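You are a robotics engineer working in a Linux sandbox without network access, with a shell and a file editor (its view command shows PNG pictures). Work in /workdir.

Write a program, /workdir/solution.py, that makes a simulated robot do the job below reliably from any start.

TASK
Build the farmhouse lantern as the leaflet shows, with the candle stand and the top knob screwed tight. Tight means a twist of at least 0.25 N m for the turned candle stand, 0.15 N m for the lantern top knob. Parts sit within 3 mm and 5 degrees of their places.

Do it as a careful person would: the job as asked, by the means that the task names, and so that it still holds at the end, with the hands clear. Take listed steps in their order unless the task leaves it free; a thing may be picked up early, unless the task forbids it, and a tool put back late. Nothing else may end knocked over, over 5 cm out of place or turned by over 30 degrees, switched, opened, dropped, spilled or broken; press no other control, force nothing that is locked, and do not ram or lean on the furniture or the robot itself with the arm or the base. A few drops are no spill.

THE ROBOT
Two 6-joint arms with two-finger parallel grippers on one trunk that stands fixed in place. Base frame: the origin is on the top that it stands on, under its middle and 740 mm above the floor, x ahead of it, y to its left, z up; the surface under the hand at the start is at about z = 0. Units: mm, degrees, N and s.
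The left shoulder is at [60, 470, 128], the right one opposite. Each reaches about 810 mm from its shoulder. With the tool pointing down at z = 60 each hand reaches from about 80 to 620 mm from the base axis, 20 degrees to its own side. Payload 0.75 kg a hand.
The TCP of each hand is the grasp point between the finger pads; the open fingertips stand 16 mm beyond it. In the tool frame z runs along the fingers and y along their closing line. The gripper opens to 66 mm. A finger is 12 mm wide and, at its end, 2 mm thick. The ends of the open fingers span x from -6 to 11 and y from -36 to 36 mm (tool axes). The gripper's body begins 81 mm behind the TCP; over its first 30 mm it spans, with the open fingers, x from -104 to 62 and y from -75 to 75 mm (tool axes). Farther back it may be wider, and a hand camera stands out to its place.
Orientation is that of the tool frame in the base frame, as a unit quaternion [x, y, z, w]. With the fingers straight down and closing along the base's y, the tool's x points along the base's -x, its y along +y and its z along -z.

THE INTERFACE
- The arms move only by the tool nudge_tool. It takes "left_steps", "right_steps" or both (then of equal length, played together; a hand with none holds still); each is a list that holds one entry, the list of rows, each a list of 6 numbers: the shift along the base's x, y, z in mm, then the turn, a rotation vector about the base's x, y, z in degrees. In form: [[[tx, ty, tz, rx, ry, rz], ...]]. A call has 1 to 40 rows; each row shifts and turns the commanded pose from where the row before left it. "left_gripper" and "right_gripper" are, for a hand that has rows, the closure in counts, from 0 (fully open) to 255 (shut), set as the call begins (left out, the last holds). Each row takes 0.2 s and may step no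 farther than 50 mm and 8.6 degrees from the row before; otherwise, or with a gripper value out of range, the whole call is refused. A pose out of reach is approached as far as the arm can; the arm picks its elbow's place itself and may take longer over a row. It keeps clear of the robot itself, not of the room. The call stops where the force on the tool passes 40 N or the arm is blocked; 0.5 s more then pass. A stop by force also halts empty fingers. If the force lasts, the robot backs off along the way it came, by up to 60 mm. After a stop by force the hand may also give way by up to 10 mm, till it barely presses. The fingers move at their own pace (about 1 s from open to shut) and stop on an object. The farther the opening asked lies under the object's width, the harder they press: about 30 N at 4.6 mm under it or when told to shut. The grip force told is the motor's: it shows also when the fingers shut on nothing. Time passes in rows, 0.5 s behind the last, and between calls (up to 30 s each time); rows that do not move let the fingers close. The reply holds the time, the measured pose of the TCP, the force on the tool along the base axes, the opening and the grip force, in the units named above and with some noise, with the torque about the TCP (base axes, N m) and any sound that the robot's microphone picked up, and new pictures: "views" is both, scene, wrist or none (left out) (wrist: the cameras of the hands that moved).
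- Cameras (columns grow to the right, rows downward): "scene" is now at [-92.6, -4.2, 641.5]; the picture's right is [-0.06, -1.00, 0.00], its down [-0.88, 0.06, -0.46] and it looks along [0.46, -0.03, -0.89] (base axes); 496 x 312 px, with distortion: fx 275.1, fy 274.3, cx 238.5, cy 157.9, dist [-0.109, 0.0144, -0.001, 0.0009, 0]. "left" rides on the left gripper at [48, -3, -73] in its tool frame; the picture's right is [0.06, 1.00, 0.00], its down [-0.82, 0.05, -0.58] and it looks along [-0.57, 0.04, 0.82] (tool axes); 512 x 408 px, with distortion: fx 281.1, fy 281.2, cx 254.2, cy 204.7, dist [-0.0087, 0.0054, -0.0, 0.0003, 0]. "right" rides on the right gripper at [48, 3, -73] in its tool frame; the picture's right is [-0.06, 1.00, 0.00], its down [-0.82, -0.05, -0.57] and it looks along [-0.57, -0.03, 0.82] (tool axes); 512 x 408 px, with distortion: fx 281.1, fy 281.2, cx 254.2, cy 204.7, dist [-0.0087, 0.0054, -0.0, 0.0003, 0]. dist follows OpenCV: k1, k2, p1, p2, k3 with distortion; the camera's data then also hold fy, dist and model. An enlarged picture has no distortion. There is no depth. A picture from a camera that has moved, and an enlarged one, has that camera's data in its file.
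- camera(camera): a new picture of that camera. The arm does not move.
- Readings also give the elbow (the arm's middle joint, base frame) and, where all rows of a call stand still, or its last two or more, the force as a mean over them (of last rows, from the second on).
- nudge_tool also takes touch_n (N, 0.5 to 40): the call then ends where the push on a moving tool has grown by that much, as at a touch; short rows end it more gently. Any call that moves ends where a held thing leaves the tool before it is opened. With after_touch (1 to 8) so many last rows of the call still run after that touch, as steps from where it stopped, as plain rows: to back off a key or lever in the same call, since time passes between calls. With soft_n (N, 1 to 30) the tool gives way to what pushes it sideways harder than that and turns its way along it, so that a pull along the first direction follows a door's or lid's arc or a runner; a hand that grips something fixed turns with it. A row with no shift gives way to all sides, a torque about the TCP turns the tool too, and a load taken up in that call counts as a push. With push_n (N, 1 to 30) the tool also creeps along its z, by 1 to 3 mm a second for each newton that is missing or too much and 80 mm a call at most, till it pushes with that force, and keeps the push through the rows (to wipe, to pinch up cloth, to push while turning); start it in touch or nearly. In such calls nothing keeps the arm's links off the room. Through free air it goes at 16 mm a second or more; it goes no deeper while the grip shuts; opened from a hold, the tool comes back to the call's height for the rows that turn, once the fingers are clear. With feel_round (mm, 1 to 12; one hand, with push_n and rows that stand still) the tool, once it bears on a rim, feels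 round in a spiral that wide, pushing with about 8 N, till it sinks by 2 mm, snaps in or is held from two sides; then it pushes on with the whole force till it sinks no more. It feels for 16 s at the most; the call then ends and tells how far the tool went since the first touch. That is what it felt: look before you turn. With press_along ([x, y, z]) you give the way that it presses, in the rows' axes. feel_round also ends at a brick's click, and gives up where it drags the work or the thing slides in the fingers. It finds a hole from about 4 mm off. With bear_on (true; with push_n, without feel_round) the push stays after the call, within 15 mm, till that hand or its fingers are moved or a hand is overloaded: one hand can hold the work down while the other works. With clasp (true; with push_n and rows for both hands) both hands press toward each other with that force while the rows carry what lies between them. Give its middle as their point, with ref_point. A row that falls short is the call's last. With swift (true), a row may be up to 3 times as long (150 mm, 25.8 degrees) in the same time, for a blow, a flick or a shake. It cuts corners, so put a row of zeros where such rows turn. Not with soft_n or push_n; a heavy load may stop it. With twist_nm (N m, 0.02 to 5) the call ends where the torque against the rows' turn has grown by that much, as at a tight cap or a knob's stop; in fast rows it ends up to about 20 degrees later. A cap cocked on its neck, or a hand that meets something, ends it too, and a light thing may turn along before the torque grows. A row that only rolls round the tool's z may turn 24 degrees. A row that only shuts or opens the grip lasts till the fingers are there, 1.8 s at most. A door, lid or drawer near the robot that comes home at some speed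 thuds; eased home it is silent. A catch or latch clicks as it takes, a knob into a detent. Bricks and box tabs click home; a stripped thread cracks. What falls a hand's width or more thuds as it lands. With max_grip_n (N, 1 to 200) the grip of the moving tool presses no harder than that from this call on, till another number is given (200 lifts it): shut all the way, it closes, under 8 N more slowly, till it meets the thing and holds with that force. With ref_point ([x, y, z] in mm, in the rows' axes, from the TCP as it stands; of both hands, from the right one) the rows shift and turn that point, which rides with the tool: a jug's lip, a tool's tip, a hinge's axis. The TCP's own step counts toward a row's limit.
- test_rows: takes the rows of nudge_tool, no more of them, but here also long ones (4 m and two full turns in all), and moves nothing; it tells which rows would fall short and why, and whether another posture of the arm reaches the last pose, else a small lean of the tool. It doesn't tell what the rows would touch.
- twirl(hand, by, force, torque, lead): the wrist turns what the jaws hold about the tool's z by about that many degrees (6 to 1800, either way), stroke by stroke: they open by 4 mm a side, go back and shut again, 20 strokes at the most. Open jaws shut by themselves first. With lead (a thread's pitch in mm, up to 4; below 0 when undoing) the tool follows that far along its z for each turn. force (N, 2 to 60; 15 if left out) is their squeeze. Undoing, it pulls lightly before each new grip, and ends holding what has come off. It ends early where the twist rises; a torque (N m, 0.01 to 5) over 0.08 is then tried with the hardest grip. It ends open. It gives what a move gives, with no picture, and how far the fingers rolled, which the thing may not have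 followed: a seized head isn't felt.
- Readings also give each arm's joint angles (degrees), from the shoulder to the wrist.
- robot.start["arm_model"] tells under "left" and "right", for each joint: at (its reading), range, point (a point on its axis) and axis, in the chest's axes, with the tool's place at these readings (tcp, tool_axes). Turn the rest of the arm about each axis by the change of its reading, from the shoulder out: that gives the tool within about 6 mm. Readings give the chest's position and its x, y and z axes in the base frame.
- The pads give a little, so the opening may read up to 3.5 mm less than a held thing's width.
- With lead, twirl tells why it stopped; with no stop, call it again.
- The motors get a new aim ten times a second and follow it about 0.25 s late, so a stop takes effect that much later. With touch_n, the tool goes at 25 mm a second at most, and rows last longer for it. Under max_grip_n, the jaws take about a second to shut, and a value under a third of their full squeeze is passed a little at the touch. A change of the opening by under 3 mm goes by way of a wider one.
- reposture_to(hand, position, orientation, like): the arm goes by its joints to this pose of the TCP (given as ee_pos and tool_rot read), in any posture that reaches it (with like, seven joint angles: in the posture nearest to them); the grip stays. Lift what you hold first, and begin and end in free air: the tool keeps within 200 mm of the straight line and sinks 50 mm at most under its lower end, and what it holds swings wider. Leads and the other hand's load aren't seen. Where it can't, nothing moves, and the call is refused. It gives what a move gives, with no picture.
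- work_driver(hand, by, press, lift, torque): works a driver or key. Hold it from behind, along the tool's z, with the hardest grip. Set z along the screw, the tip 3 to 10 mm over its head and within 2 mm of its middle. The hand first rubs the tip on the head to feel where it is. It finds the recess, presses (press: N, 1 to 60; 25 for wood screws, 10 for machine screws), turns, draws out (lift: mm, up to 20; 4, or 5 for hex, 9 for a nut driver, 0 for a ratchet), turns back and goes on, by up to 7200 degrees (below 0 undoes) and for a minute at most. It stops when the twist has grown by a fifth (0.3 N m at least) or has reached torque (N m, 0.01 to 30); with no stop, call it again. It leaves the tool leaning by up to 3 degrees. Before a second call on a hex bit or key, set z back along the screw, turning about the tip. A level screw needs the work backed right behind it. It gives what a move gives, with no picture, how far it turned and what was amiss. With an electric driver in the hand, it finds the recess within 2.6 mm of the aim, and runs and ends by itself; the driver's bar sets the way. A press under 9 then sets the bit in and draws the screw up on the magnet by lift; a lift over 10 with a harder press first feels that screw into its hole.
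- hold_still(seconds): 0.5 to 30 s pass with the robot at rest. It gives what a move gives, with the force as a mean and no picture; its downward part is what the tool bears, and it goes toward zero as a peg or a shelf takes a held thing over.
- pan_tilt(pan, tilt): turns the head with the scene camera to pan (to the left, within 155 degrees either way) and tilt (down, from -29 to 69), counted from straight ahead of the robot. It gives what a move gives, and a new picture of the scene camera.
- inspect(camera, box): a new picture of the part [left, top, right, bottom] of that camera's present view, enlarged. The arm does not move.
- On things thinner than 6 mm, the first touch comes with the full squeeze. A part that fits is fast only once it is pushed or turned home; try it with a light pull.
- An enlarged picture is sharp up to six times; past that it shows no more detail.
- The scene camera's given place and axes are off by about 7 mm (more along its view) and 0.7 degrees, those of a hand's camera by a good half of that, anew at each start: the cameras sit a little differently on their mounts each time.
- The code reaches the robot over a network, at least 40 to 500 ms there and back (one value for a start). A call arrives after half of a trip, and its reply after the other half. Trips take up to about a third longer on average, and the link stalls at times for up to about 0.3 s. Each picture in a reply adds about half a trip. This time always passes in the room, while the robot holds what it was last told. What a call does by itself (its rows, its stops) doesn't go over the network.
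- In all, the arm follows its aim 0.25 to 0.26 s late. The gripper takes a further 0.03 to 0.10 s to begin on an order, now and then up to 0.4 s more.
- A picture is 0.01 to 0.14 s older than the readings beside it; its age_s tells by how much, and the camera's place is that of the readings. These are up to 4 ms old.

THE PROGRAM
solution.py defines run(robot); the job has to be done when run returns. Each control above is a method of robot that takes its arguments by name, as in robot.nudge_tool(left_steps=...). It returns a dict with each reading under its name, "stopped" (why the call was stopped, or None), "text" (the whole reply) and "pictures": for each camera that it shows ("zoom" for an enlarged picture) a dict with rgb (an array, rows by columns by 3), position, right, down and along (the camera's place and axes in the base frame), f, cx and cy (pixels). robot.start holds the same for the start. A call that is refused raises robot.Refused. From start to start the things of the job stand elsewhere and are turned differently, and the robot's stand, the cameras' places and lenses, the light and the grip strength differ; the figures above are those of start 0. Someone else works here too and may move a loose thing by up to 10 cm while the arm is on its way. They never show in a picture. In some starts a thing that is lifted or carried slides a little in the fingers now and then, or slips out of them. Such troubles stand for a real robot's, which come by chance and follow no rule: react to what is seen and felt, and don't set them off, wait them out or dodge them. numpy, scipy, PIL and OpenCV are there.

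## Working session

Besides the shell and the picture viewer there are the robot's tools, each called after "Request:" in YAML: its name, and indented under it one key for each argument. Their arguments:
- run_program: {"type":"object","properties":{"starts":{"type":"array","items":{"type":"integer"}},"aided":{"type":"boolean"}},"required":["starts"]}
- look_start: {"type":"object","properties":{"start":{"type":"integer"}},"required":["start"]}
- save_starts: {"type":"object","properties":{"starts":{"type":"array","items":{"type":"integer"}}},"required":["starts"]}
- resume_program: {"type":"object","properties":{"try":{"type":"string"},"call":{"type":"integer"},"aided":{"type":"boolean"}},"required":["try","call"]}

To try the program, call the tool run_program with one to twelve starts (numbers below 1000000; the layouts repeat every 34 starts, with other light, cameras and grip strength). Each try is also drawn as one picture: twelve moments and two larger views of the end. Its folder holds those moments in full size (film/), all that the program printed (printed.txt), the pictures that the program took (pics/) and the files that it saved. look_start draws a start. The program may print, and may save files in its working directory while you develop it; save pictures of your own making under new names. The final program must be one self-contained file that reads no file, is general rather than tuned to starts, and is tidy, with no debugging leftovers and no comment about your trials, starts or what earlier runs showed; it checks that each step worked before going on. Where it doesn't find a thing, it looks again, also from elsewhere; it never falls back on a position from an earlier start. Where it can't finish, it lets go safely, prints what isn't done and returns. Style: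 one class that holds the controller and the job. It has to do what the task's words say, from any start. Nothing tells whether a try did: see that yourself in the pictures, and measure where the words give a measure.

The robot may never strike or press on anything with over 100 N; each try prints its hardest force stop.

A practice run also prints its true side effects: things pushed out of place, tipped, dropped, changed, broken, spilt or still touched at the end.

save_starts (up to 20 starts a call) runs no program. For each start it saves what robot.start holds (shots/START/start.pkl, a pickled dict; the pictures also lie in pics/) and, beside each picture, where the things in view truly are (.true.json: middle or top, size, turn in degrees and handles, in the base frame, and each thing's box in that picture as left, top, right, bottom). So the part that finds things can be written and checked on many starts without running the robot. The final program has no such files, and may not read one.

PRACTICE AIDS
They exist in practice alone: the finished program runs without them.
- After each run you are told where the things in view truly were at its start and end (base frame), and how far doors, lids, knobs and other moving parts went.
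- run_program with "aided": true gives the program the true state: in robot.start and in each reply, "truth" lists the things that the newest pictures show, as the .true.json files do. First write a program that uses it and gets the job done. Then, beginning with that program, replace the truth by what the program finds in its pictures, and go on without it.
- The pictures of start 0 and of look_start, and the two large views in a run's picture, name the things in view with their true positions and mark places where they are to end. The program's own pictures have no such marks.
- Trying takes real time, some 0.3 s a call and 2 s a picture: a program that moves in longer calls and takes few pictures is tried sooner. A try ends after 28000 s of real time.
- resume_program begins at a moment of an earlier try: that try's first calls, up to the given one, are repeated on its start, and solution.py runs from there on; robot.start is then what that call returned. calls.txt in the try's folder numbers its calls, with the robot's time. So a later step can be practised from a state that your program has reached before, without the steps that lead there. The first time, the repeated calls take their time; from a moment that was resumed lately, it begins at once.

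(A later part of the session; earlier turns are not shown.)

```bash
cd /workdir && cat src/f_steps.py src/g_top.py
```

```text
    # ------------------------------------------------------------ picking up

    def pick_costs(self, arm, body):
        """The cost of each grasp on the body."""
        hands = body.pose @ grasps(body.name)[0]
        costs = self.costs(arm, [hands, backed(hands, 30), backed(hands, STANDOFF)], opening_for(body.name, 9),
                           close=[body] + self.built, ground=self.ground(body.place))
        return costs + arm.strain(arm.joints_for(shifted(hands, 30 * UP))) / 2

    def put_costs(self, arm, body, seat, hands, pivots=()):
        """The cost of each grasp at a seat; also with the part pivoted between the pads by the given angles."""
        hands = seat @ hands
        stages = [hands @ frame(PAD, rot_y(angle)) @ frame(-PAD) for angle in pivots]
        stages += [hands, backed(hands, 40), shifted(hands, (PARTS[body.name].clear + 12) * UP)]
        return self.costs(arm, stages, opening_for(body.name, 5), close=self.built, without=[body], ground=0)

    def best_carry(self, body, seats):
        """The cheapest way to take a body to one of the seats: cost, arm, grasp and seat."""
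        best = (np.inf, None, None, None)
        hands, drawbacks = grasps(body.name)
        for arm in self.arms:
            picks = self.pick_costs(arm, body)
            kinds = np.flatnonzero(np.isfinite(picks).any(axis=0))
            for seat in seats if len(kinds) else ():
                puts = self.put_costs(arm, body, seat.pose, hands[:, kinds], (-5, 5) if body.name == "rib" else ())
                costs = (picks.min(axis=0) + drawbacks)[kinds] + 1.5 * puts.min(axis=0)
                kind = kinds[costs.argmin()]
                if costs.min() < best[0]:
                    best = (costs.min(), arm, hands[picks[:, kind].argmin(), kind], seat)
        return best

    def sight_part(self, arm, body, reach, earlier=()):
        """Measures a part from the hand that is about to take it, with any earlier views of it. Returns the view."""
        view, before = self.picture_of(arm.camera, [body], reach + 4), body.pose
        body.pivot = body.shape.middle
        outline = self.fit_anew([(view, body)], body, [reach, reach, 2.5, 0.5, 0.5, 4], reach, 4)[0]
        if outline.support < 0.35 or (outline.strength < 0.09 and not earlier):
            body.pose = before
            raise Mishap(f"the {body.name} is not where it was")
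        view.camera = Node(arm.name, arm.camera.pose)
        if earlier:
            self.fit([(each, body) for each in (view, *earlier)], {body: [2, 2, 2, 0.5, 0.5, 2]}, widths=(1, 0.6, 0.35))
        return view

    def sight_load(self, arm):
        """Looks how the part sits in the fingers. Only a far better match counts as a slip."""
        body, view = arm.load, self.picture_of(arm.camera, [arm.load], 6)
        kept = match(self.fit_anew([(view, body)], body, STEADY, tries=6)), body.local
        if match(self.fit_anew([(view, body)], body, IN_HAND, 3)) < 1.5 * kept[0]:
            body.local = kept[1]

    def take(self, arm, body, grasp, stages=((STANDOFF, 20), (24, 4))):
        """Shuts the fingers on a part. On the way it looks at each stage: from how far back, and how far round."""
        views = []
        self.travel(arm, arm.joints_for(backed(body.pose @ grasp, stages[0][0])), opening_for(body.name, 9))
        for distance, reach in stages:
            if views:
                self.settle(arm, backed(body.pose @ grasp, distance), 2.5)
            views.append(self.sight_part(arm, body, reach, views))
        self.clasp(arm, body, grasp)

    def clasp(self, arm, body, grasp):
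        self.settle(arm, body.pose @ grasp, 1.5)
        self.grip(arm, 0)
        if not PARTS[body.name].width - 6 < arm.opening < PARTS[body.name].width + 3:
            raise Mishap(f"the fingers did not get hold of the {body.name}")

    def hold(self, arm, body, grasp):
        """Notes a part as the hand's load. The pads have centred it and turned it flat to themselves."""
        body.attach(arm.hand)
        along = unit(grasp[2, :3] * [1, 0, 1])
        body.pivot, body.axes = apply(grasp, PAD), np.c_[np.cross([0, 1, 0], along), [0, 1, 0], along]
        drift, body.local = body.drift(inverse(grasp)), inverse(grasp)
        body.nudge(drift * [1, 0, 1, 0, 1, 0])
        self.forget(body)
        self.loose.append(body)
        arm.load = body

    def pick(self, arm, body, grasp):
        arm.bias = np.zeros(6)
        self.take(arm, body, grasp)
        arm.source = body.pose
        self.hold(arm, body, grasp)
        self.retreat(arm, 70 * UP)
        self.sight_load(arm)

    # ------------------------------------------------------------ putting in place

    def seats(self, name):
        """The places where a part may go next, each riding on what carries it."""
        part = PARTS[name]
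        if name != "rib":
            return [Node(name, frame(part.seat * UP), parent=self.part(part.support))]
        seats = [Node(name, pose @ frame([MORTISE_RADIUS, 0, part.seat]), parent=self.floor)
                 for pose in turned(range(0, 360, 90))]
        return [seat for seat in seats if all(np.linalg.norm(seat.place - rib.place) > 30 for rib in self.ribs)]

    def observe(self, arm, body, spread):
        """Measures the hand and a part against what has been built, with the hand's camera and the scene camera.

        Returns the part's outlines."""
        reckoned, high = arm.hand.pose, self.part("block")
        near = self.picture_of(arm.camera, [body], 8)
        wide = self.picture_of(arm.camera, [high] if high else [self.floor] + self.ribs, 20 if high else 6)
        scene = Node("scene", self.scene.pose)
        far = self.picture(scene, np.vstack([apply(body.pose, body.shape.corners), body.place - 40 * UP]), 25)
        others = [other for other in self.built if other is not body]
        plain = [other for other in others if other.name not in ("dish", "chimney")]
        free = {arm.hand: HAND_SPREAD, scene: [1, 1, 1, 0.1, 0.1, 0.1]}
        self.fit([(view, other) for view in (wide, far) for other in plain], free, widths=(4, 2.5, 1.2))
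        self.fit_anew([(near, body), (far, body)], body, spread, 3)
        free.update({other: WOBBLE[other.name] for other in others if other.name in WOBBLE})
        outlines = self.fit([(view, other) for other in others + [body] for view in (near, wide, far)],
                            {**free, body: spread}, widths=(1.5, 0.8, 0.4))
        arm.bias = arm.bias + step_between(reckoned, arm.hand.pose)
        return outlines[-3:]

    def holding(self, arm, seat, height, offset=(0, 0)):
        """The hand's pose that has its load that high over a seat."""
        return seat.pose @ frame([*offset, height]) @ inverse(arm.load.local)

    def hover(self, arm, seat, height, within, offset=(0, 0)):
        self.settle(arm, self.holding(arm, seat, height, offset), within, arm.load.local[:3, 3])

    def height_over(self, arm, seat):
        """Looks how high the load is over its seat. A slip along its axis is noted; a lean is left to its guide."""
        before = arm.load.local
        self.sight_load(arm)
        arm.load.local = before @ frame(apply(inverse(before), arm.load.local[:3, 3]) * UP)
        return apply(inverse(seat.pose), arm.load.place)[2]

    def lower(self, arm, seat, height, speed, offset):
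        """Lowers the load toward that height over its seat, and tells the height that it has reached."""
        self.glide(arm, self.holding(arm, seat, height, offset), speed, pressing=True)
        return self.height_over(arm, seat)

    def wiggle(self, arm, seat, height, offset):
        """Turns the load to and fro while it is aimed at that height, so that it slides down a chamfer."""
        poses = seat.pose @ frame([*offset, height], rot_z(4 * np.sin(np.arange(1, 17) * np.pi / 4)))
        self.drive({arm: arm.joints_for(poses @ inverse(arm.load.local))}, pressing=True)
        return self.height_over(arm, seat)

    def sink(self, arm, seat, height, enough, speed, offset):
        """Lowers the load, with a wiggle where it stays higher than enough, and tells the height that it has reached."""
        reached = self.lower(arm, seat, height, speed, offset)
        return reached if reached < enough else self.wiggle(arm, seat, height - 2, offset)

    def approach(self, arm, seat):
        """Brings the load over its seat, turned as suits the arm best, and follows the lantern if that has been moved."""
        body = arm.load
        turns = turned(range(0, 360, {"rib": 360, "block": 90}.get(body.name, 10)))
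        arm.bias = np.zeros(6)
        for _ in range(4):
            costs = self.put_costs(arm, body, seat.pose, turns @ inverse(body.local))
            if not np.isfinite(costs).any():
                break
            seat.local = seat.local @ turns[costs.argmin()]
            self.travel(arm, arm.joints_for(self.holding(arm, seat, PARTS[body.name].clear + 12)))
            if self.look_at_floor() < 6:
                self.observe(arm, body, IN_HAND)
                return
        raise Mishap(f"the {body.name} cannot be put in place as it is held")

    def enter(self, arm, seat, rest):
        """Takes the load into its guide and down to the height at which it rests."""
        part = PARTS[arm.load.name]
        depth = min(part.entry - rest + 3, 12)
        inside = part.entry + 1 - 0.6 * depth
        for attempt in range(6):
            offset = level(137 * attempt)[:2] * (attempt > 1) * attempt / 3
            self.hover(arm, seat, part.entry + 5, 2.0)
            if attempt:
                self.look_at_floor()
            self.observe(arm, arm.load, IN_HAND)
            if not np.isfinite(self.put_costs(arm, arm.load, seat.pose, inverse(arm.load.local)[None])[0]):
                raise Mishap(f"the {arm.load.name} has turned too far in the fingers")
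            self.hover(arm, seat, part.entry + 3, 1.0, offset)
            if (self.sink(arm, seat, part.entry - depth, inside, 0.06, offset) < inside
                    and self.sink(arm, seat, rest - 5, rest + 2, 0.15, offset) < max(rest + 2, inside - 4)):
                return
            self.glide(arm, self.holding(arm, seat, part.entry + 5, offset), 0.3)
        raise Mishap(f"the {arm.load.name} does not go in")

    def release(self, arm, body, distance=40):
        arm.load = None
        self.grip(arm, opening_for(body.name, 5))
        self.retreat(arm, -distance * arm.hand.pose[:3, 2])

    def seated(self, arm, body, seat, rest):
        """Whether a part that the hand has let go of sits in its place."""
        spread = [0.2, 0.2, 2, 1, 1, 1] if body.name == "rib" else [1, 1, 2, 2, 2, 1]
        if agreement(self.observe(arm, body, spread)) < 0.35:
            self.forget(body)
            raise Mishap(f"the {body.name} did not stay in its place")
        off = inverse(seat.pose) @ body.pose
        return off[2, 3] < rest + 2.3 and lean_of(off) < 4

    def put(self, arm, seat):
        """Puts the load in its place. Where it stays high, the hand takes it again and works it down."""
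        body, rest = arm.load, THREAD * (arm.load.name in SCREWS)
        self.approach(arm, seat)
        self.enter(arm, seat, rest)
        for _ in range(3):
            grasp = inverse(body.local)
            body.attach(seat.parent)
            body.local, body.pivot = shifted(seat.local, rest * UP), 10 * UP
            self.forget(body)
            self.built.append(body)
            self.release(arm, body)
            if self.seated(arm, body, seat, rest):
                return
            self.clasp(arm, body, grasp)
            self.hold(arm, body, grasp)
            self.wiggle(arm, seat, rest - 10, (0, 0))
        raise Mishap(f"the {body.name} does not go home")

    def set_down(self, arm, poses):
        """Puts the load down on the table, in the handiest of these poses of it."""
        body = arm.load
        hands = poses @ inverse(body.local)
        costs = self.costs(arm, [hands, backed(hands, 40), shifted(hands, 30 * UP)], opening_for(body.name, 5),
                           close=[body], ground=self.ground(poses[0, :3, 3]) - 1.5)
        if not np.isfinite(costs).any():
            raise Mishap(f"the {body.name} cannot be set down")
        self.travel(arm, arm.joints_for(shifted(hands[costs.argmin()], 30 * UP)))
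        self.glide(arm, shifted(hands[costs.argmin()], -2 * UP), 0.3, pressing=True)
        body.attach(None)
        body.pose = poses[costs.argmin()]
        self.release(arm, body)

    # ------------------------------------------------------------ turning

    def swing(self, arm, axis, angle, weight, speed, shift=np.zeros(3), **options):
        """Turns the hand clockwise about an upright axis that rides on it, while it presses down with that force."""
        shares, start = np.linspace(0, 1, int(angle / 5) + 2), arm.pose_at(arm.aim)
        path = arm.joints_for(shifted(swung(start, apply(start, axis), -angle * shares), shares[:, None] * shift))
        fine = (np.abs(np.diff(path, axis=0, prepend=path[:1])) < 25) & (path > arm.LOW - 4) & (path < arm.HIGH + 4)
        path = path[np.logical_and.accumulate(fine.all(axis=1))]
        if len(path) < 2:
            raise Mishap(f"the {arm.name} hand cannot turn from there")
        path = arm.paced(path, speed)
        return self.drive({arm: np.vstack([path[:1], arm.bearing(path, weight)])}, pressing=True, **options)

    def best_stroke(self, body, wanted):
        """The arm and the grasp that can turn a screwed part farthest toward the wanted angle, and how far that is."""
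        hands = frame(PARTS[body.name].grip * UP, tool(0, np.arange(0, 81, 10))) @ frame(-PAD * UP)
        hands = turned(range(0, -360, -10))[:, None] @ hands
        poses, opening = body.pose @ hands, opening_for(body.name, 9)
        best = (-np.inf, None, None, 0)
        for arm in self.arms:
            starts, costs = (self.costs(arm, [poses, backed(poses, 30)], opening, close=self.built, without=ignored)
                             for ignored in ([body], self.built))
            joints = arm.joints_for(poses)
            smooth = np.abs(np.roll(joints, -1, axis=0) - joints).max(axis=2) < 22
            for first, kind in np.argwhere(starts < 3.5):
                run = np.roll(costs[:, kind], -first)
                count = np.argmin(np.r_[(run[1:] < 3.5) & np.roll(smooth[:, kind], -first)[:-1], False])
                angle = min(10 * count, wanted)
                worth = angle - 10 * (run[:int(angle / 10) + 1].mean() + starts[first, kind]) - 5 * kind
                if count > 3 and worth > best[0]:
                    best = (worth, arm, hands[first, kind], angle)
        if best[1] is None:
            raise Mishap(f"no hand can turn the {body.name}")
        return best[1:]

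    def take_to_turn(self, body, wanted):
        """Takes hold of a screwed part. Returns the arm, the part's axis in the hand, and how far the hand can turn."""
        arm, grasp, angle = self.best_stroke(body, wanted)
        seated = body.local
        try:
            self.take(arm, body, grasp, [(30, 5)])
            return arm, apply(inverse(arm.hand.pose), body.place) * [1, 0, 1], angle
        finally:
            body.local = seated

    def stroke(self, body, wanted, weight, speed, **options):
        """Turns a screwed part on by one stroke. Tells whether that was stopped, and how far the floor turned along."""
        arm, axis, angle = self.take_to_turn(body, wanted + 12)
        before = self.floor.pose
        shift = np.clip(self.berth - self.floor.place, -8, 8) * (body.name == "stand") * angle / 360
        stopped = self.swing(arm, axis, angle - 12, weight, speed, shift, **options)
        self.release(arm, body, 30)
        self.look_at_floor()
        return stopped, -step_between(before, self.floor.pose)[5]

    def screw(self, body):
        """Screws a part down till it is snug, and then pulls it tight."""
        twist, weight, last_weight = SCREWS[body.name]
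        for _ in range(40):
            stopped, along = self.stroke(body, 360, weight, 1.3, twist_nm=twist)
            if (stopped or along > 10) and self.stroke(body, 30, last_weight, 0.25)[1] > 10:
                body.local = frame(PARTS[body.name].seat * UP)
                self.tight.append(body)
                return
        raise Mishap(f"the {body.name} does not come tight")

    def turn_floor(self, wanted):
        """Turns the lantern clockwise by its candle stand, which that keeps tight."""
        stand = self.part("stand")
        arm, axis, angle = self.take_to_turn(stand, wanted)
        before, shift = arm.hand.pose, np.clip(self.berth - self.floor.place, -15, 15)
        self.swing(arm, axis, angle + 7, 1.0, 0.7, shift)
        self.floor.pose = frame(apply(arm.hand.pose, axis) * [1, 1, 0],
                                rot_z(step_between(before, arm.hand.pose)[5]) @ self.floor.pose[:3, :3])
        self.release(arm, stand, 45)
        self.look_at_floor()

    def best_turn(self, rib):
        """How far the lantern should be turned clockwise for the rib to go in with ease."""
        own, seats, costs = self.floor.pose, self.seats("rib"), {}
        for angle in range(0, 360, 15):
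            if min(costs.values(), default=np.inf) > 2.5 + angle / 90:
                self.floor.pose = swung(own, own[:3, 3], [-angle])[0]
                costs[angle] = self.best_carry(rib, seats)[0] + 2 * (angle > 0) + angle / 90
        self.floor.pose = own
        return min(costs, key=costs.get)

    # ------------------------------------------------------------ the job as a whole

    def undone(self):
        """The steps of the leaflet that are still to do, in their order."""
        done = collections.Counter(body.name for body in self.built if body.name not in SCREWS or body in self.tight)
        return [name for index, name in enumerate(STEPS) if done[name] < STEPS[:index + 1].count(name)]

    def locate(self, name):
        """A loose part of that name; it is searched for where its place is not known."""
        for search in (None, self.resurvey):
            if search:
                search()
            found = [body for body in self.loose if body.name == name]
            if found:
                return min(found, key=lambda body: body.place[1])
        raise Mishap(f"the {name} was not found")

    def work_on(self, name):
        """Takes a step of the leaflet, or prepares it."""
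        if name in SCREWS and self.part(name):
            return self.screw(self.part(name))
        body = self.locate(name)
        self.look_at_floor()
        angle = self.best_turn(body) if name == "rib" else 0
        if angle:
            return self.turn_floor(angle)
        _, arm, grasp, seat = self.best_carry(body, self.seats(name))
        if arm is None:
            raise Mishap(f"no hand can take the {name} to its place")
        self.pick(arm, body, grasp)
        return self.put(arm, seat)

    def clear_hands(self):
        """Sets down what a hand holds, and takes both arms out of the way."""
        for arm in self.arms:
            if arm.load:
                self.retreat(arm, 50 * UP)
                self.set_down(arm, swung(arm.source, arm.source[:3, 3], [0] if arm.load.name == "rib" else range(0, 360, 30)))
            elif np.abs(arm.joints - arm.home).max() > 10:
                self.grip(arm, min(arm.opening + 12, 66))
                self.retreat(arm, -50 * arm.hand.pose[:3, 2])
        for arm in self.arms:
            if np.abs(arm.joints - arm.home).max() > 10:
                self.travel(arm, arm.home)

    def assemble(self):
        rounds, troubled = collections.Counter(), False
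        while steps := self.undone():
            rounds[len(steps)] += 1
            try:
                if troubled:
                    self.clear_hands()
                    self.resurvey()
                troubled = False
                self.work_on(steps[0])
            except Mishap:
                troubled = True
                if rounds[len(steps)] > 8:
                    raise

    def prepare(self):
        self.survey()
        self.calibrate_cameras()
        self.calibrate_arms()
```

```bash
cd /workdir && cat dev/harness.py dev/x5.py dev/lib.py dev/replay2.py dev/tr.sh dev/tk.py dev/ov.py dev/t15.py dev/t13.py dev/p1.py
```

```text
# ================================================================ development harness
import os, pickle, time, sys, glob, traceback
np.set_printoptions(precision=1, suppress=True, linewidth=200)
_NAMES={'lantern floor':'floor','small glass dish':'dish','flameless votive':'votive','glass chimney':'chimney','lantern rib':'rib','lantern crown block':'block','tin lantern roof':'roof','boxwood ring':'ring','large spacer bead':'bead','turned candle stand':'stand','lantern top knob':'knob','lantern rib tray':'tray','lantern parts tray':'tray','lantern leaflet':'leaflet'}
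class _P(pickle.Pickler):
    def persistent_id(s,o):
        if isinstance(o,type) and o.__name__ in('Node','Arm','View'): return ('c',o.__name__)
        if isinstance(o,(Lathe,Solid)): return ('s',next((k for k,v in SHAPES.items() if v is o),None))
class _U(pickle.Unpickler):
    def persistent_load(s,p): return globals()[p[1]] if p[0]=='c' else SHAPES.get(p[1])
def _draw(view,outs):
    im=view.rgb.copy()
    for o in outs:
        if not len(o.points): continue
        px=view.project(apply(o.body.pose,o.points))[0] if not hasattr(o,'px') else o.px
        for (u,v),w in zip(px,o.w): cv2.circle(im,(int(u*16),int(v*16)),11,(0,255,0) if w>.3 else (255,0,0),-1,cv2.LINE_AA,4)
    return im
class Tap:
    def __init__(s,robot,n=0):
        s.r=robot; s.start=robot.start; s.n=n; s.f=open('log.pkl','wb'); s.t=robot.start.get('time_s',0); s.truth={}; s.ov={}; s.last=robot.start
        s.out=open('trace.txt','w'); os.makedirs('ov',exist_ok=True); s.dump('start',{},robot.start); s.t0=time.time(); s.b=None; s.m=[]
    def dump(s,name,k,r):
        q=dict(r); q['pictures']={c:{**p,'rgb':cv2.imencode('.png',p['rgb'],[cv2.IMWRITE_PNG_COMPRESSION,1])[1]} for c,p in r['pictures'].items()}
        pickle.dump((s.n,name,k,q),s.f); s.f.flush()
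        seen={}
        for o in r.get('truth') or []: seen.setdefault(_NAMES.get(o['name'],o['name']),[]).append(o)
        s.truth.update(seen)
    def say(s,*a): print('%4d %5.0fs'%(s.n,s.t),*a,file=s.out,flush=True)
    def flush(s):
        for v,outs in s.ov.items(): cv2.imwrite('ov/%04d.jpg'%getattr(v,'n',s.n),_draw(v,list(outs.values())[-14:])[...,::-1],[cv2.IMWRITE_JPEG_QUALITY,92])
        s.ov={}
    def __getattr__(s,name):
        if name=='Refused': return s.r.Refused
        def f(**k):
            if name!='inspect': s.flush()
            r=getattr(s.r,name)(**k); s.n+=1; s.t=r.get('time_s',s.t); s.dump(name,k,r)
            if 'left_ee_pos' in r: s.last=r
            extra=[l for l in r['text'].split('\n') if not l.startswith(('left','right','time_s','chest','head','truth'))]
            extra=[l for l in extra if not l.startswith('stops so far')]
            if name!='inspect' and (r['stopped'] or extra): s.say('   !!',name,'|'.join(extra).replace('; the commanded pose is now the measured one','')[:300])
            return r
        return f
_fit=fit
def fit(pairs,free,*a,**k):
    outs=_fit(pairs,free,*a,**k)
    for o in outs:
        if len(o.points):
            o.px=o.view.project(apply(o.body.pose,o.points))[0]; o.w=o.misses(.5)[1] if o.found is not None else np.zeros(len(o.px))
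            TAP.ov.setdefault(o.view,{})[o.body]=o
    TAP.outs=outs
    return outs
_vinit=View.__init__
def _vi(s,*a): _vinit(s,*a); s.n=TAP.n
View.__init__=_vi
def _short(a):
    if isinstance(a,(Arm,Node)): return a.name
    if isinstance(a,np.floating): return '%.2f'%a
    if isinstance(a,np.ndarray): return str(a[:3,3]) if a.shape==(4,4) else str(a) if a.size<=8 else 'arr'
    if isinstance(a,(list,tuple)): return '('+','.join(map(_short,a[:6]))+')'
    if isinstance(a,float): return '%.2f'%a
    if isinstance(a,(View,dict,Outline)): return '.'
    return str(a)[:30]
def _sup(): return ' '.join('%s:%s %.2f/%d'%(o.view.camera.name[0],o.body.name[:3],o.support,len(o.points)) for o in TAP.outs if len(o.points)>15)
def _true(b):
    "true offset of a body's box middle from the floor's axis, against the believed one"
    T=TAP.truth
    if b.name not in T or 'floor' not in T: return ''
    c=b.shape.corners; m=apply(b.pose,(c.min(0)+c.max(0))/2)-TAP.b.floor.place
    o=min(T[b.name],key=lambda o:np.linalg.norm(np.array(o['centre'])-np.array(T['floor'][0]['centre'])*[1,1,0]-m))
    return 'rel %s true %s tilt %.1f/%s yaw %s'%(m,np.array(o['centre'])-np.array(T['floor'][0]['centre'])*[1,1,0],lean_of(b.pose),o['tilt'],o['yaw'])
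def _trace(name,after=None):
    f=getattr(LanternBuilder,name,None)
    if f is None: return
    def g(s,*a,**k):
        t=time.process_time(); n=TAP.n; pre={x:x.local for x in s.bodies}
        try: r=f(s,*a,**k)
        except Mishap as e: TAP.say(name,*map(_short,a),'MISHAP',e); raise
        if name=='best_carry' and sys._getframe(1).f_code.co_name=='best_turn': return r
        TAP.say(name,*map(_short,a[:4]),'->',_short(r) if r is not None and name not in('observe',) else '','[%d calls %.1fs]'%(TAP.n-n,time.process_time()-t),after(s,a,r,pre) if after else '')
        return r
    setattr(LanternBuilder,name,g)
def _mv(b,pre): return b.drift(pre[b]) if b in pre else ''
_trace('travel',lambda s,a,r,p:a[0].joints)
_trace('settle',lambda s,a,r,p:step_between(a[1],a[0].hand.pose))
_trace('sight_floor',lambda s,a,r,p:(step_between(a[0].hand.pose,r) if r is not None else '',_sup()))
_trace('sight_part',lambda s,a,r,p:'moved %s %s like %.2f'%(_mv(a[1],p),_sup(),s.likeness(TAP.outs[0])))
_trace('sight_load',lambda s,a,r,p:'moved %s %s w %.1f match %s'%(_mv(a[0].load,p),_sup(),a[0].opening,'%.0f %.0f'%(TAP.m[-13],TAP.m[-1]) if len(TAP.m)>12 else ''))
_match=match
def match(o):
    m=_match(o); TAP.m=TAP.m[-20:]+[m]; return m
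_trace('observe',lambda s,a,r,p:'bias %s body %s\n             %s\n             %s'%(a[0].bias,_mv(a[1],p),_sup(),_true(a[1])))
_trace('lower',lambda s,a,r,p:'xy %s F %s %s'%(apply(inverse(a[1].pose),a[0].load.place)[:2],a[0].force,_true(a[0].load)))
_trace('wiggle',lambda s,a,r,p:'xy %s F %s %s'%(apply(inverse(a[1].pose),a[0].load.place)[:2],a[0].force,_true(a[0].load)))
_trace('grip',lambda s,a,r,p:(a[0].opening,a[0].squeeze))
_trace('swing',lambda s,a,r,p:'%s %s F %s T %s'%(a[0].joints,a[0].hand.place,a[0].force,(a[0].torque*100).round()))
_trace('turn_floor',lambda s,a,r,p:'%s floor %s'%(_raw('stand'),_raw('floor')))
_trace('stroke',lambda s,a,r,p:'%s floor %s'%(_raw(a[0].name),_raw('floor')))
_trace('look_at_floor',lambda s,a,r,p:'%s %.1f %s'%(s.floor.place[:2],heading_of(s.floor.pose[:3,0]),_sup()))
def _raw(n): return ' '.join('%s y%s t%s'%(o['centre'],o['yaw'],o['tilt']) for o in TAP.truth.get(n,[]))
for _n in('survey','best_carry','best_stroke','best_turn','seated','pick','put','screw','relocate','calibrate_cameras','resurvey','clear_hands','set_down','locate'): _trace(_n)
def checkpoint(b,tag):
    with open('ck_%04d.pkl'%TAP.n,'wb') as f: _P(f).dump({k:v for k,v in b.__dict__.items() if k!='robot'})
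    TAP.say('==== CHECKPOINT',tag,'real %.0fs'%(time.time()-TAP.t0))
_work=LanternBuilder.work_on
def _w(b,name):
    n=len(b.undone()); _work(b,name)
    if len(b.undone())<n or name in SCREWS: checkpoint(b,name)
LanternBuilder.work_on=_w
def run(robot):
    global TAP
    TAP=Tap(robot,RESUME[1] if RESUME else 0)
    if RESUME:
        b=LanternBuilder.__new__(LanternBuilder); b.__dict__=_U(open('/workdir/runs/%s/ck_%04d.pkl'%RESUME,'rb')).load(); b.robot=TAP
        for a in b.arms: a.hand.shape=hand_shape(round(a.opening)); a.__dict__.setdefault('forearm',Node('forearm',frame([0,0,2000]),SHAPES['forearm'])); a.__dict__.setdefault('source',None)
        b.__dict__.setdefault('tight',[x for x in b.built if x.name=='stand'])
        if 'left_ee_pos' in robot.start:
            for a in b.arms:
                j=a.joints; a.read(robot.start)
                if np.abs(j-a.joints).max()>2.5: print('RESUME MISMATCH',j,a.joints); return
    else: b=LanternBuilder(TAP)
    TAP.b=b
    try: main(b)
    except Exception as e: print("EXC",repr(e)); TAP.say(traceback.format_exc()[-1500:])
    finally: TAP.flush(); TAP.say('END real %.0fs cpu %.0fs'%(time.time()-TAP.t0,time.process_time()))
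def main(b):
    if not RESUME: b.prepare(); checkpoint(b,'prepared')
    b.assemble(); b.clear_hands(); print('DONE')
import os
os.environ["OMP_NUM_THREADS"]=os.environ["OPENBLAS_NUM_THREADS"]="1"
import glob,pickle,sys
exec(compile("".join(open(_f).read() for _f in sorted(glob.glob("/workdir/src/*.py"))),"/workdir/dev/all.py","exec"))
from mont import mont
np.set_printoptions(precision=2,suppress=True,linewidth=170)
def campose(p): 
    R=np.c_[p['right'],p['down'],p['along']]; u,s,v=np.linalg.svd(R); return frame(p['position'],u@v)
def load(run,start='*'):
    return pickle.load(open(glob.glob(f'/workdir/runs/{run:03d}_start{start}/log.pkl')[0],'rb'))
def tagged(log,tag):
    return [r for n,t,k,r in log if t==tag and r['pictures']][0]
def mkview(r,cam=None):
    p=list(r['pictures'].values())[0]; return View(p,cam or Node('cam',campose(p)))
def draw(view,outs,k=1,gam=1):
    im=cv2.resize(view.rgb,None,fx=k,fy=k,interpolation=cv2.INTER_CUBIC)
    if gam!=1: im=(255*(im/255.)**gam).astype(np.uint8)
    for o in outs:
        if o.view is not view or not len(o.points): continue
        px=view.project(apply(o.body.pose,o.points))[0]
        w=o.misses(.5)[1] if o.found is not None else np.ones(len(px))
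        for (u,v),ww in zip((px+.5)*k-.5,w): cv2.circle(im,(int(u*16),int(v*16)),14,(0,255,0) if ww>.3 else (255,0,0),-1,cv2.LINE_AA,4)
    return im
def shapefit(make,p0,sig,items,rounds=(1.5,1,.6,.4,.3,.3),verbose=True):
    "items: (view, body, free). Refits the shape's parameters along with the poses."
    p0=np.array(p0,float); p=p0.copy(); sig=np.broadcast_to(np.array(sig,float),p.shape); act=np.flatnonzero(sig>0)
    def edges_like(ref,shape,eye):
        def cp(a,b):
            for k in('ring','ring_angle','side','side_share','line','share'):
                if hasattr(a,k): setattr(b,k,getattr(a,k))
            for x,y in zip(getattr(a,'turned',[]),getattr(b,'turned',[])): cp(x,y)
        cp(ref,shape); return shape.edges(eye)[0]
    for w in rounds:
        sh=make(p); alts=[make(p+np.eye(len(p))[j]*.02) for j in act]; outs=[]
        n=len(act)+6*len(items); A=np.zeros((n,n)); b=np.zeros(n)
        A[range(len(act)),range(len(act))]=1/sig[act]**2; b[:len(act)]=-(p-p0)[act]/sig[act]**2
        for i,(v,body,fr) in enumerate(items):
            body.shape=sh; o=fit([(v,body)],{body:fr},widths=(w,))[0]; o=Outline(v,body); o.search(2*w); outs.append(o)
            m,wt=o.misses(w); P,ways=o.gradients(); eye=apply(inverse(body.pose),v.camera.place); J=np.zeros((len(m),n))
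            for j,a in enumerate(alts): J[:,j]=((edges_like(sh,a,eye)[o.index]-o.points)@body.pose[:3,:3].T*ways).sum(1)/.02
            s=len(act)+6*i; J[:,s:s+6]=np.c_[ways,np.radians(np.cross(P-body.place,ways))]
            wt=wt/(.15**2+(.5/o.scale)**2)*.3; A+=(J.T*wt)@J; b+=J.T@(wt*m); A[range(s,s+6),range(s,s+6)]+=1/np.array(fr,float)**2
        d=np.linalg.solve(A,b); p[act]+=d[:len(act)]
        for i,(v,body,fr) in enumerate(items): body.pose=stepped(body.pose,d[len(act)+6*i:][:6])
    sd=np.zeros(len(p)); sd[act]=np.sqrt(np.diag(np.linalg.inv(A)))[:len(act)]
    outs=[]
    for v,body,fr in items: body.shape=make(p); outs+=fit([(v,body)],{body:fr},widths=(.35,))
    if verbose: print(p,'\n sd',sd,'\n support',[round(o.support,2) for o in outs])
    return p,outs
def undist(p):
    if 'dist' not in p: return p
    K=np.array([[p['f'],0,p['cx']],[0,p['fy'],p['cy']],[0,0,1]]); K2=K.copy(); K2[1,1]=p['f']
    q=dict(p); q['rgb']=cv2.undistort(p['rgb'],K,np.array(p['dist']),None,K2); return q
def toolpose(r,h): return frame(r[h+'_ee_pos'],Rotation.from_quat(r[h+'_tool_rot']).as_matrix())
def mount(r,h): return inverse(toolpose(r,h))@campose(r['pictures'][h])
class Lines:
    def __init__(s,sh): s.edges=sh.edges
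    def hides(s,P,e): return np.zeros(len(P),bool)
def rundir(run): return glob.glob('/workdir/runs/%03d_start%s'%(int(str(run).split('_')[0]),(str(run).split('_')+['*'])[1]))[0]
class Log(dict):
    def __init__(s,run):
        s.dir=rundir(run); f=open(s.dir+'/log.pkl','rb')
        while 1:
            try: n,name,k,r=pickle.load(f)
            except EOFError: break
            s[n]=(name,k,r)
    def reply(s,n):
        r=dict(s[n][2]); r['pictures']={c:{**p,'rgb':cv2.imdecode(p['rgb'],1)} for c,p in r['pictures'].items()}; return r
    def pic(s,n): return list(s.reply(n)['pictures'].values())[0]
class _U(pickle.Unpickler):
    def persistent_load(s,p): return globals()[p[1]] if p[0]=='c' else SHAPES.get(p[1])
def restore(run,n,k='ck'):
    b=LanternBuilder.__new__(LanternBuilder); b.__dict__=_U(open(rundir(run)+'/%s_%04d.pkl'%(k,n),'rb')).load()
    for a in b.arms: a.hand.shape=hand_shape(round(a.opening)); a.__dict__.setdefault('forearm',Node('forearm',frame([0,0,2000]),SHAPES['forearm'])); a.__dict__.setdefault('source',None)
    return b

class Fake:
    "gives the logged replies from call n on"
    def __init__(s,L,n): s.L,s.n=L,n-1
    def __getattr__(s,name):
        def f(**k):
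            s.n+=1; assert s.L[s.n][0]==name,(s.n,name); return s.L.reply(s.n)
        return f
def truth(L,n,name): return [(o['centre'],o['yaw'],o['tilt']) for o in L[n][2].get('truth',[]) if name in o['name'] and 'tray' not in o['name']]
def state(run,n):
    b=LanternBuilder.__new__(LanternBuilder); b.__dict__=_U(open(rundir(run)+'/st/%04d.pkl'%n,'rb')).load()
    for a in b.arms: a.hand.shape=hand_shape(round(a.opening))
    return b
Fake.Refused=type('Refused',(Exception,),{})
# replay2.py RUN : replays the try's own solution.py on its log and saves the state before each observe as st/N.pkl
import os
os.environ['OMP_NUM_THREADS']=os.environ['OPENBLAS_NUM_THREADS']='1'
import sys,glob,pickle,cv2,tempfile
a=sys.argv[1].split('_'); d=glob.glob('/workdir/runs/%03d_start%s'%(int(a[0]),(a+['*'])[1]))[0]
f=open(d+'/log.pkl','rb'); os.makedirs(d+'/st',exist_ok=True)
def nxt():
    n,name,k,r=pickle.load(f); r['pictures']={c:{**p,'rgb':cv2.imdecode(p['rgb'],1)} for c,p in r['pictures'].items()}; return n,name,r
G={'__name__':'sol'}; os.chdir(tempfile.mkdtemp()); exec(compile(open(d+'/solution.py').read(),'sol','exec'),G)
G['Tap'].dump=lambda s,name,k,r:None; G['Tap'].flush=lambda s:None; G['checkpoint']=lambda *a:None
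B=G['LanternBuilder']; ob=B.observe
def observe(s,arm,body,spread):
    with open(d+'/st/%04d.pkl'%G['TAP'].n,'wb') as o: G['_P'](o).dump(dict({k:v for k,v in s.__dict__.items() if k!='robot'},args=(arm,body,spread)))
    return ob(s,arm,body,spread)
B.observe=observe
sp=B.sight_part
def sight_part(s,arm,body,*a):
    v=sp(s,arm,body,*a)
    if body.name=='rib': pickle.dump((G['TAP'].n,v.camera.pose,body.pose),open(d+'/st/p%04d.pkl'%G['TAP'].n,'wb'))
    return v
B.sight_part=sight_part
class R:
    Refused=type('Refused',(Exception,),{})
    def __getattr__(s,name):
        def g(**k):
            n,nm,r=nxt(); assert nm==name and n<int((sys.argv+[9999]*3)[3]),(n,nm,name)
            return r
        return g
r=R(); r.start=nxt()[2]
if len(sys.argv)>2:
    k=int(sys.argv[2]); G['RESUME']=(os.path.basename(d),k)
    for _ in range(k): r.start=nxt()[2]
G['run'](r); print(open('trace.txt').read()[-300:])
#!/bin/bash
# tr.sh RUN pattern [from to] : filtered trace
f=$(ls -d /workdir/runs/$(printf %03d $((10#${1%%_*})))_start${2:-*} | head -1)/trace.txt
awk -v a=${4:-0} -v b=${5:-99999} '{ if ($2 ~ /s$/ && $1+0>0) n=$1+0; if (n>=a && n<=b) print }' $f | grep -E "$3" | sed -E 's/\[[0-9]+ calls [0-9.]+s\]//; s/ +/ /g; s/\(3,0.40,3,2,5,0.01\)//; s/\(1,1,2,2,2,2\)//' | cut -c1-${W:-210}
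# tk.py RUN name... : when the true pose of these things changed
from lib import *
L=Log(sys.argv[1]); th=float(([a for a in sys.argv[2:] if a[0].isdigit()]+[4])[0])
for name in [a for a in sys.argv[2:] if not a[0].isdigit()]:
    last=None; out=[]
    for n in sorted(L):
        t=truth(L,n,name); f=truth(L,n,'floor')
        if not t: continue
        c=np.array(t[0][0]); rel=c-np.array(f[0][0])*[1,1,0] if f else c
        if last is None or (np.abs(c-last[0]).max()>th and (np.abs(rel-last[1]).max()>th or name=='floor')) or abs(t[0][2]-last[2])>4:
            out.append('%d:%s t%d'%(n,c.astype(int).tolist(),t[0][2])); last=(c,rel,t[0][2])
    print(name,' '.join(out))
from lib import *
run=rundir(sys.argv[1]); raw='raw' in sys.argv or 'enh' in sys.argv; ns=[int(a) for a in sys.argv[2:] if a.isdigit()]; sc=([float(a) for a in sys.argv[2:] if '.' in a]+[1])[0]
L=Log(sys.argv[1]); ns=[n for n in ns if L[n][2]["pictures"]]; os.path.exists("/workdir/pics/m.png") and os.remove("/workdir/pics/m.png")
ims=[cv2.imread(f'{run}/ov/{n:04d}.jpg')[...,::-1] if not raw and os.path.exists(f'{run}/ov/{n:04d}.jpg') else L.pic(n)['rgb'] for n in ns]
if 'enh' in sys.argv: ims=[np.clip((i-np.percentile(i,25)*.7)*255/(np.percentile(i,93)-np.percentile(i,25)*.7),0,255).astype(np.uint8) for i in ims]
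mont(ims,'/workdir/pics/m.png',min(len(ims),3) if len(ims)!=4 else 2,sc,[str(n) for n in ns])
from lib import *
L=Log('024_5'); ims=[]
for n in (504,508,521,534,627,743):
    b=state('024_5',n); b.robot=Fake(L,n+1); arm,body,spread=b.args
    seat=min(b.seats('rib'),key=lambda s:np.linalg.norm(s.place-body.place))
    rel=lambda:step_between(np.eye(4),inverse(seat.pose)@body.pose)
    outs=b.observe(arm,body,spread); near,wide,far=[o.view for o in outs]; print(n,'  after',rel(),[round(o.support,2) for o in outs])
    o=b.fit_anew([(far,body)],body,[1,.4,2,2,5,.01],3,20); print('   scene',rel(),round(o[0].support,2))
    o=b.fit([(near,body),(far,body)],{body:[1.5,.4,2,2,.01,.01],far.camera:[1,1,1,.1,.1,.1]},widths=(1.2,.6,.35)); print('   joint',rel(),[round(x.support,2) for x in o])
    x=o[0]; x.search(2); m,w=x.misses(1.); P,ways=x.gradients(); out=(ways@body.pose[:3,:3])[:,0]; side=np.sign(x.points[:,0]-np.interp(x.points[:,2],RIB_HEIGHTS,RIB_MIDDLES))
    front=np.sign(x.points[:,1])==np.sign(apply(inverse(body.pose),near.camera.place)[1])
    for s in (1,-1): print('     side',s,' '.join('%5.2f'%np.median((m*np.sign(out))[k]) if (k:=(side==s)&front&(np.abs(out)>.6)&(x.points[:,2]>z)&(x.points[:,2]<z+15)&(w>.2)).sum()>1 else '     ' for z in range(0,150,15)))
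    ims.append(draw(near,o[:1],2,.6)[:,300:700])
mont(ims[1:5],'/workdir/pics/m.png',4,1.1)
from p1 import *
for k in (1,2,4,5):
    b=layout(k); b.tight=[]; out=[]
    for i,n in enumerate(STEPS):
        t=time.time()
        body=min([x for x in b.loose if x.name==n] or [None],key=lambda x:0 if x is None else x.place[1])
        if body is None: out.append(n+':?'); stack(b,[n]); continue
        if n=='rib':
            a=b.best_turn(body); b.floor.pose=swung(b.floor.pose,b.floor.place,[-a])[0]
        else: a=0
        c,arm,g,seat=b.best_carry(body,b.seats(n)); out.append('%s:%s%.1f%s(%.0fs)'%(n[:3],arm.name[0] if arm else '-',c,'/%d'%a if a else '',time.time()-t))
        seat=seat or b.seats(n)[0]; b.forget(body); body.parent=seat.parent; body.local=seat.local; b.built.append(body)
    print(k,b.floor.place[:2],' '.join(out),flush=True)
# offline: rib feasibility per layout
from d4 import *
import json
def layout(k):
    st=pickle.load(open(f'/workdir/shots/{k}/start.pkl','rb')); b=LanternBuilder(type('R',(),{'start':st})); T={}
    for f in glob.glob(f'/workdir/shots/{k}/pics/*.true.json'):
        J=json.load(open(f)); J=J if isinstance(J,list) else J.get('things',J)
        for o in J: T[(o['name'],round(o['centre'][1]/20))]=o
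    for o in T.values():
        n=NAMES[o['name']]; x=Node(n,truepose(n,o),SHAPES[n])
        if n=='floor': b.floor=x; b.built=[x]
        elif n in('tray','leaflet'): b.fixtures.append(x)
        else: b.loose.append(x)
    return b
def stack(b,names):
    for n in names:
        x=([y for y in b.loose if y.name==n] or [Node(n,frame(),SHAPES[n])])[0]; b.forget(x); P=PARTS[n]; x.pose=b.part(P.support).pose@frame(P.seat*UP); b.built.append(x)
if __name__=='__main__':
  for k in range(17):
    b=layout(k); stack(b,STEPS[:4]); ribs=[x for x in b.loose if x.name=='rib']; r=ribs[0]; t=time.time()
    M=b.floor.pose@turned([0,90,180,270])@frame([74,0,9]); pk=b.pick_costs(b.left,r,r.pose)[0]; dr=grasps('rib')[1]; out=[]
    for i in range(4):
        a=(pk+1.5*b.put_costs(b.left,r,M[i])[0]+dr).min(); keep=list(b.built); b.built+=[Node('rib',M[j],SHAPES['rib']) for j in range(4) if j!=i]
        c=(pk+1.5*b.put_costs(b.left,r,M[i])[0]+dr).min(); e=[b.put_costs(x,r,M[i]).min() for x in b.arms]; b.built=keep; out.append('%4.0f: %4.1f %4.1f (%3.1f %3.1f)'%(heading_of(M[i][:3,0]),a,c,*e))
    print(k,b.floor.place[:2],' | '.join(out),'%.1fs'%(time.time()-t),len(b.fixtures),flush=True)
```

View /workdir/start0/pics/000_scene.png

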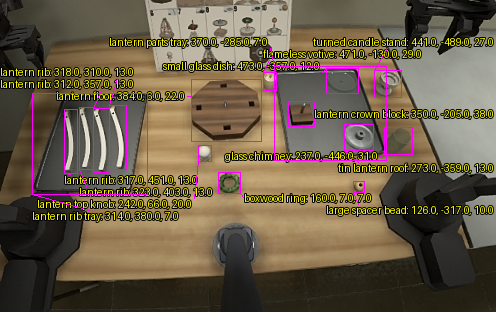

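```bash
cd /workdir && cat dev/t16.py dev/t17.py dev/t14.py dev/d4.py; ls runs; ls runs/024_start5 runs/024_start5/st; ls shots; df -h /workdir | tail -1; free -m
```

```text
from lib import *
HS=[3,24,32,40,48,56,72,90,110,130,155,181.8,187.2]
def make(p):
    hx=lambda z:np.interp(z,[3,40,90,140,187],p[:5]); hy=p[5]; mid=np.r_[0,p[6:17],p[16]]
    body=[rectangle(0,p[0]-p[18],hy-p[19],0)]+[rectangle(x,hx(z),hy,z) for x,z in zip(mid,[p[17]]+HS[1:-2]+[p[20],p[21]])]
    tenon=[rectangle(mid[-1]+p[25],h,h,z) for h,z in ((p[22],p[21]-.2),(p[22],p[23]),(p[24],200))]
    pieces,lines=[],loop(body[0])+loop(body[1])+loop(body[-1])+loop(tenon[-1])
    for s in (body,tenon):
        for lo,hi in zip(s,s[1:]): pieces.append(np.vstack([lo,hi])); lines+=list(zip(lo,hi))
    return Solid(pieces,lines,pitch=1.5)
p0=[6.3]*5+[8.2]+list(np.interp(HS[1:-1],RIB_HEIGHTS,RIB_MIDDLES))+[2.5,2,2,181.8,187.2,5.45,194,2.5,0]
sig=[.5]*6+[.1]+[.7]*10+[1,1,1,1,1,.5,1,1,.3]
items=[]
for run in ('023_3','024_1','024_5'):
    L=Log(run)
    for f in sorted(glob.glob(rundir(run)+'/st/p*.pkl')):
        n,cam,pose=pickle.load(open(f,'rb')); x=Node('rib',pose,SHAPES['rib']); x.pivot=x.shape.middle
        v=View(L.pic(n),Node('c',cam)); items.append((v,x,[2,2,1.5,.4,.4,1]))
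        print(n,v.f,np.round(pose[2,3],1),(Outline(v,x).points[:,2].min().round(),Outline(v,x).points[:,2].max().round()),end='; ')
    del L
p,outs=shapefit(make,p0,sig,items)
mont([draw(o.view,[o],1.6,.7) for o in outs[::3][:6]],'/workdir/pics/m.png',3,.75)
exec(open('t16.py').read().split('p,outs=shapefit')[0].replace("print(n,v.f","0 and print(n,v.f"))
p=np.array([6.22,6.11,6.41,6.4,6.22,8,-0.01,-0.16,-0.95,-2.17,-3.74,-7.64,-13.24,-20.78,-29.44,-41.67,-56.46,2.14,1.04,1.83,182.6,187.66,5.41,193.91,2.26,0.31])
ims=[]
for v,x,fr in items[4:]:
    x.shape=make(p); fit([(v,x)],{x:fr},widths=(.8,.4))
    s=np.sign(apply(inverse(x.pose),v.camera.place)[1]); X,Z=np.meshgrid(np.arange(-66,-34,.1),np.arange(150,204,.1))
    px=v.project(apply(x.pose,np.dstack([X,0*X+8*s,Z])))[0]; im=v.sample(px,v.rgb)
    if v.inside(px[300,160]):
        g=im.mean(2); m=(g<np.percentile(g[100:300,130:230],80)*.55)&(np.abs(X-np.interp(Z,RIB_HEIGHTS,RIB_MIDDLES))<4.5)&(Z<180)
        print(s,X[m].mean().round(2),Z[m].mean().round(2),np.sqrt(m.sum()/np.pi).round(1)/10); ims.append(im[::-1])
mont(ims[:6],'/workdir/pics/m.png',6,.7)
from lib import *
L=Log('024_5'); ims=[]
for n in (504,508,521,534):
    b=state('024_5',n); b.robot=Fake(L,n+1); arm,body,spread=b.args
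    seat=min(b.seats('rib'),key=lambda s:np.linalg.norm(s.place-body.place))
    rel=lambda:step_between(np.eye(4),inverse(seat.pose)@body.pose)
    print(n,'before',rel()); outs=b.observe(arm,body,spread); print('  after',rel(),[round(o.support,2) for o in outs],truth(L,n,'rib')[2:3])
    far=outs[2].view; x=Node('rib',body.pose,body.shape); x.pivot=50*UP
    o=fit_anew([(far,x)],x,np.array([2,2,2,4,4,1.]),[s for s in b.screens if s is not body],3,30)
    print('  scene only',step_between(np.eye(4),inverse(seat.pose)@x.pose),round(o[0].support,2))
    ims.append(draw(far,outs[2:],2)[100:,150:800]); ims.append(draw(far,o,2)[100:,150:800])
mont(ims[:6],'/workdir/pics/m.png',2,.8)
from d2 import *
LYING=np.array([[0,0,1],[-1,0,0],[0,-1,0.]])
def truepose(name,o):
    c=np.array(o['centre']); 
    if name=='rib':
        R=rot_z(o['yaw']+90)@LYING; return frame(c*[1,1,0]+[0,0,12]-R@[-28.5,0,100],R)
    if name=='leaflet': return frame(c*[1,1,0]+rot_z(o['yaw']+90)@[-96,0,0],rot_z(o['yaw']+90))
    return frame([c[0],c[1],o['foot_top_z'][0]],rot_z(o['yaw']+(90 if name=='tray' else 0)))
if __name__=='__main__':
  items=[]; COL={}
  for k in (0,1,4,5,6,7,8,11,14):
    st,log=load(8,k); P=[r['pictures']['zoom'] for n,t,kk,r in log if t=='tile']; T=truths(st,log)
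    cam=Node('scene',campose(P[0])); c0=cam.pose; v=overhead(P,cam)
    B=[Node(n,truepose(n,o),SHAPES[n]) for n in T for o in T[n]]
    fl=[b for b in B if b.name=='floor'][0]
    fit([(v,fl)],{cam:[7,7,15,.7,.7,.7]},reach=25,widths=(5,2.5,1.2))
    use=[b for b in B if b.name in('floor','rib','block','roof','stand','dish','votive')]; p0={b:b.pose for b in B}
    FR={b:[1,1,.2,.01,.01,1] for b in use}; FR[cam]=[7,7,15,.7,.7,.7]
    O=fit([(v,b) for b in use],FR,widths=(8,5,2.5,1.2,.6,.35))
    print(k,step_between(c0,cam.pose),' '.join('%s %.1f(%.1f)'%(o.body.name[:3],o.support,np.linalg.norm(o.body.place-p0[o.body][:3,3])) for o in O))
    for b in B:
        if b.name=='tray': items.append((v,b,[1,1,.01,.01,.01,.5]))
    white=np.median(np.vstack([v.rgb[v.silhouette(b,-3)] for b in B if b.name=='rib']).astype(float),axis=0)
    white=np.percentile(np.vstack([v.rgb[v.silhouette(b)] for b in B if b.name=='rib']).astype(float),85,axis=0)
    for b in B: COL.setdefault(b.name,[]).append(np.median(v.rgb[v.silhouette(b)],axis=0)/white)
    COL.setdefault('table',[]).append(np.median(v.rgb[60:200,250:450].reshape(-1,3),axis=0)/white); COL.setdefault('white',[]).append(white/255)
    if k==5: cv2.imwrite('/workdir/pics/o.png',draw(v,O+[Outline(v,b) for b in B if b not in use])[...,::-1])
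  for n,c in COL.items():
    c=np.array(c); f=np.c_[c.mean(1),np.log(c[:,0]/c[:,1]),np.log(c[:,1]/c[:,2])]; print(n.ljust(8),f.mean(0),f.min(0),f.max(0))
  def mk(p):
    lines=[([s*p[0],-115,p[2]],[s*p[0],115,p[2]]) for s in(1,-1)]+[([-135,s*p[1],p[2]],[135,s*p[1],p[2]]) for s in(1,-1)]
    return Solid([box([-1,1],[-1,1],[0,1])],lines,pitch=6)
  shapefit(mk,[154,134,14],[3,3,3],items)
002_start0
003_start0
004_start0
005_start0
006_start2
006_start9
007_start9
008_start0
008_start1
008_start11
008_start14
008_start3
008_start4
008_start5
008_start6
008_start7
008_start8
009_start9
010_start9
011_start9
012_start9
013_start9
014_start9
015_start9
016_start9
017_start9
018_start9
019_start9
020_start9
021_start9
022_start9
023_start0
023_start3
024_start1
024_start2
024_start4
024_start5
runs/024_start5:
calls.txt
ck_0060.pkl
ck_0092.pkl
ck_0128.pkl
ck_0309.pkl
ck_0346.pkl
ck_0439.pkl
ck_0472.pkl
ck_0788.pkl
ck_0835.pkl
ck_1010.pkl
ck_1044.pkl
film
film.png
log.pkl
ov
pics
printed.txt
solution.py
st
trace.txt

runs/024_start5/st:
0455.pkl
0459.pkl
0469.pkl
0504.pkl
0508.pkl
0521.pkl
0534.pkl
0548.pkl
0561.pkl
0577.pkl
0623.pkl
0627.pkl
0640.pkl
0653.pkl
0668.pkl
0681.pkl
0694.pkl
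0739.pkl
0743.pkl
0757.pkl
0770.pkl
0785.pkl
0817.pkl
0821.pkl
0832.pkl
p0444.pkl
p0446.pkl
p0494.pkl
p0496.pkl
p0807.pkl
p0809.pkl
0
1
10
11
12
13
14
15
16
2
3
4
5
6
7
8
9
/dev/vda        252G  4.0G   78G   5% /
               total        used        free      shared  buff/cache   available
Mem:            3987         368        3180          13         678        3618
Swap:              0           0           0
```

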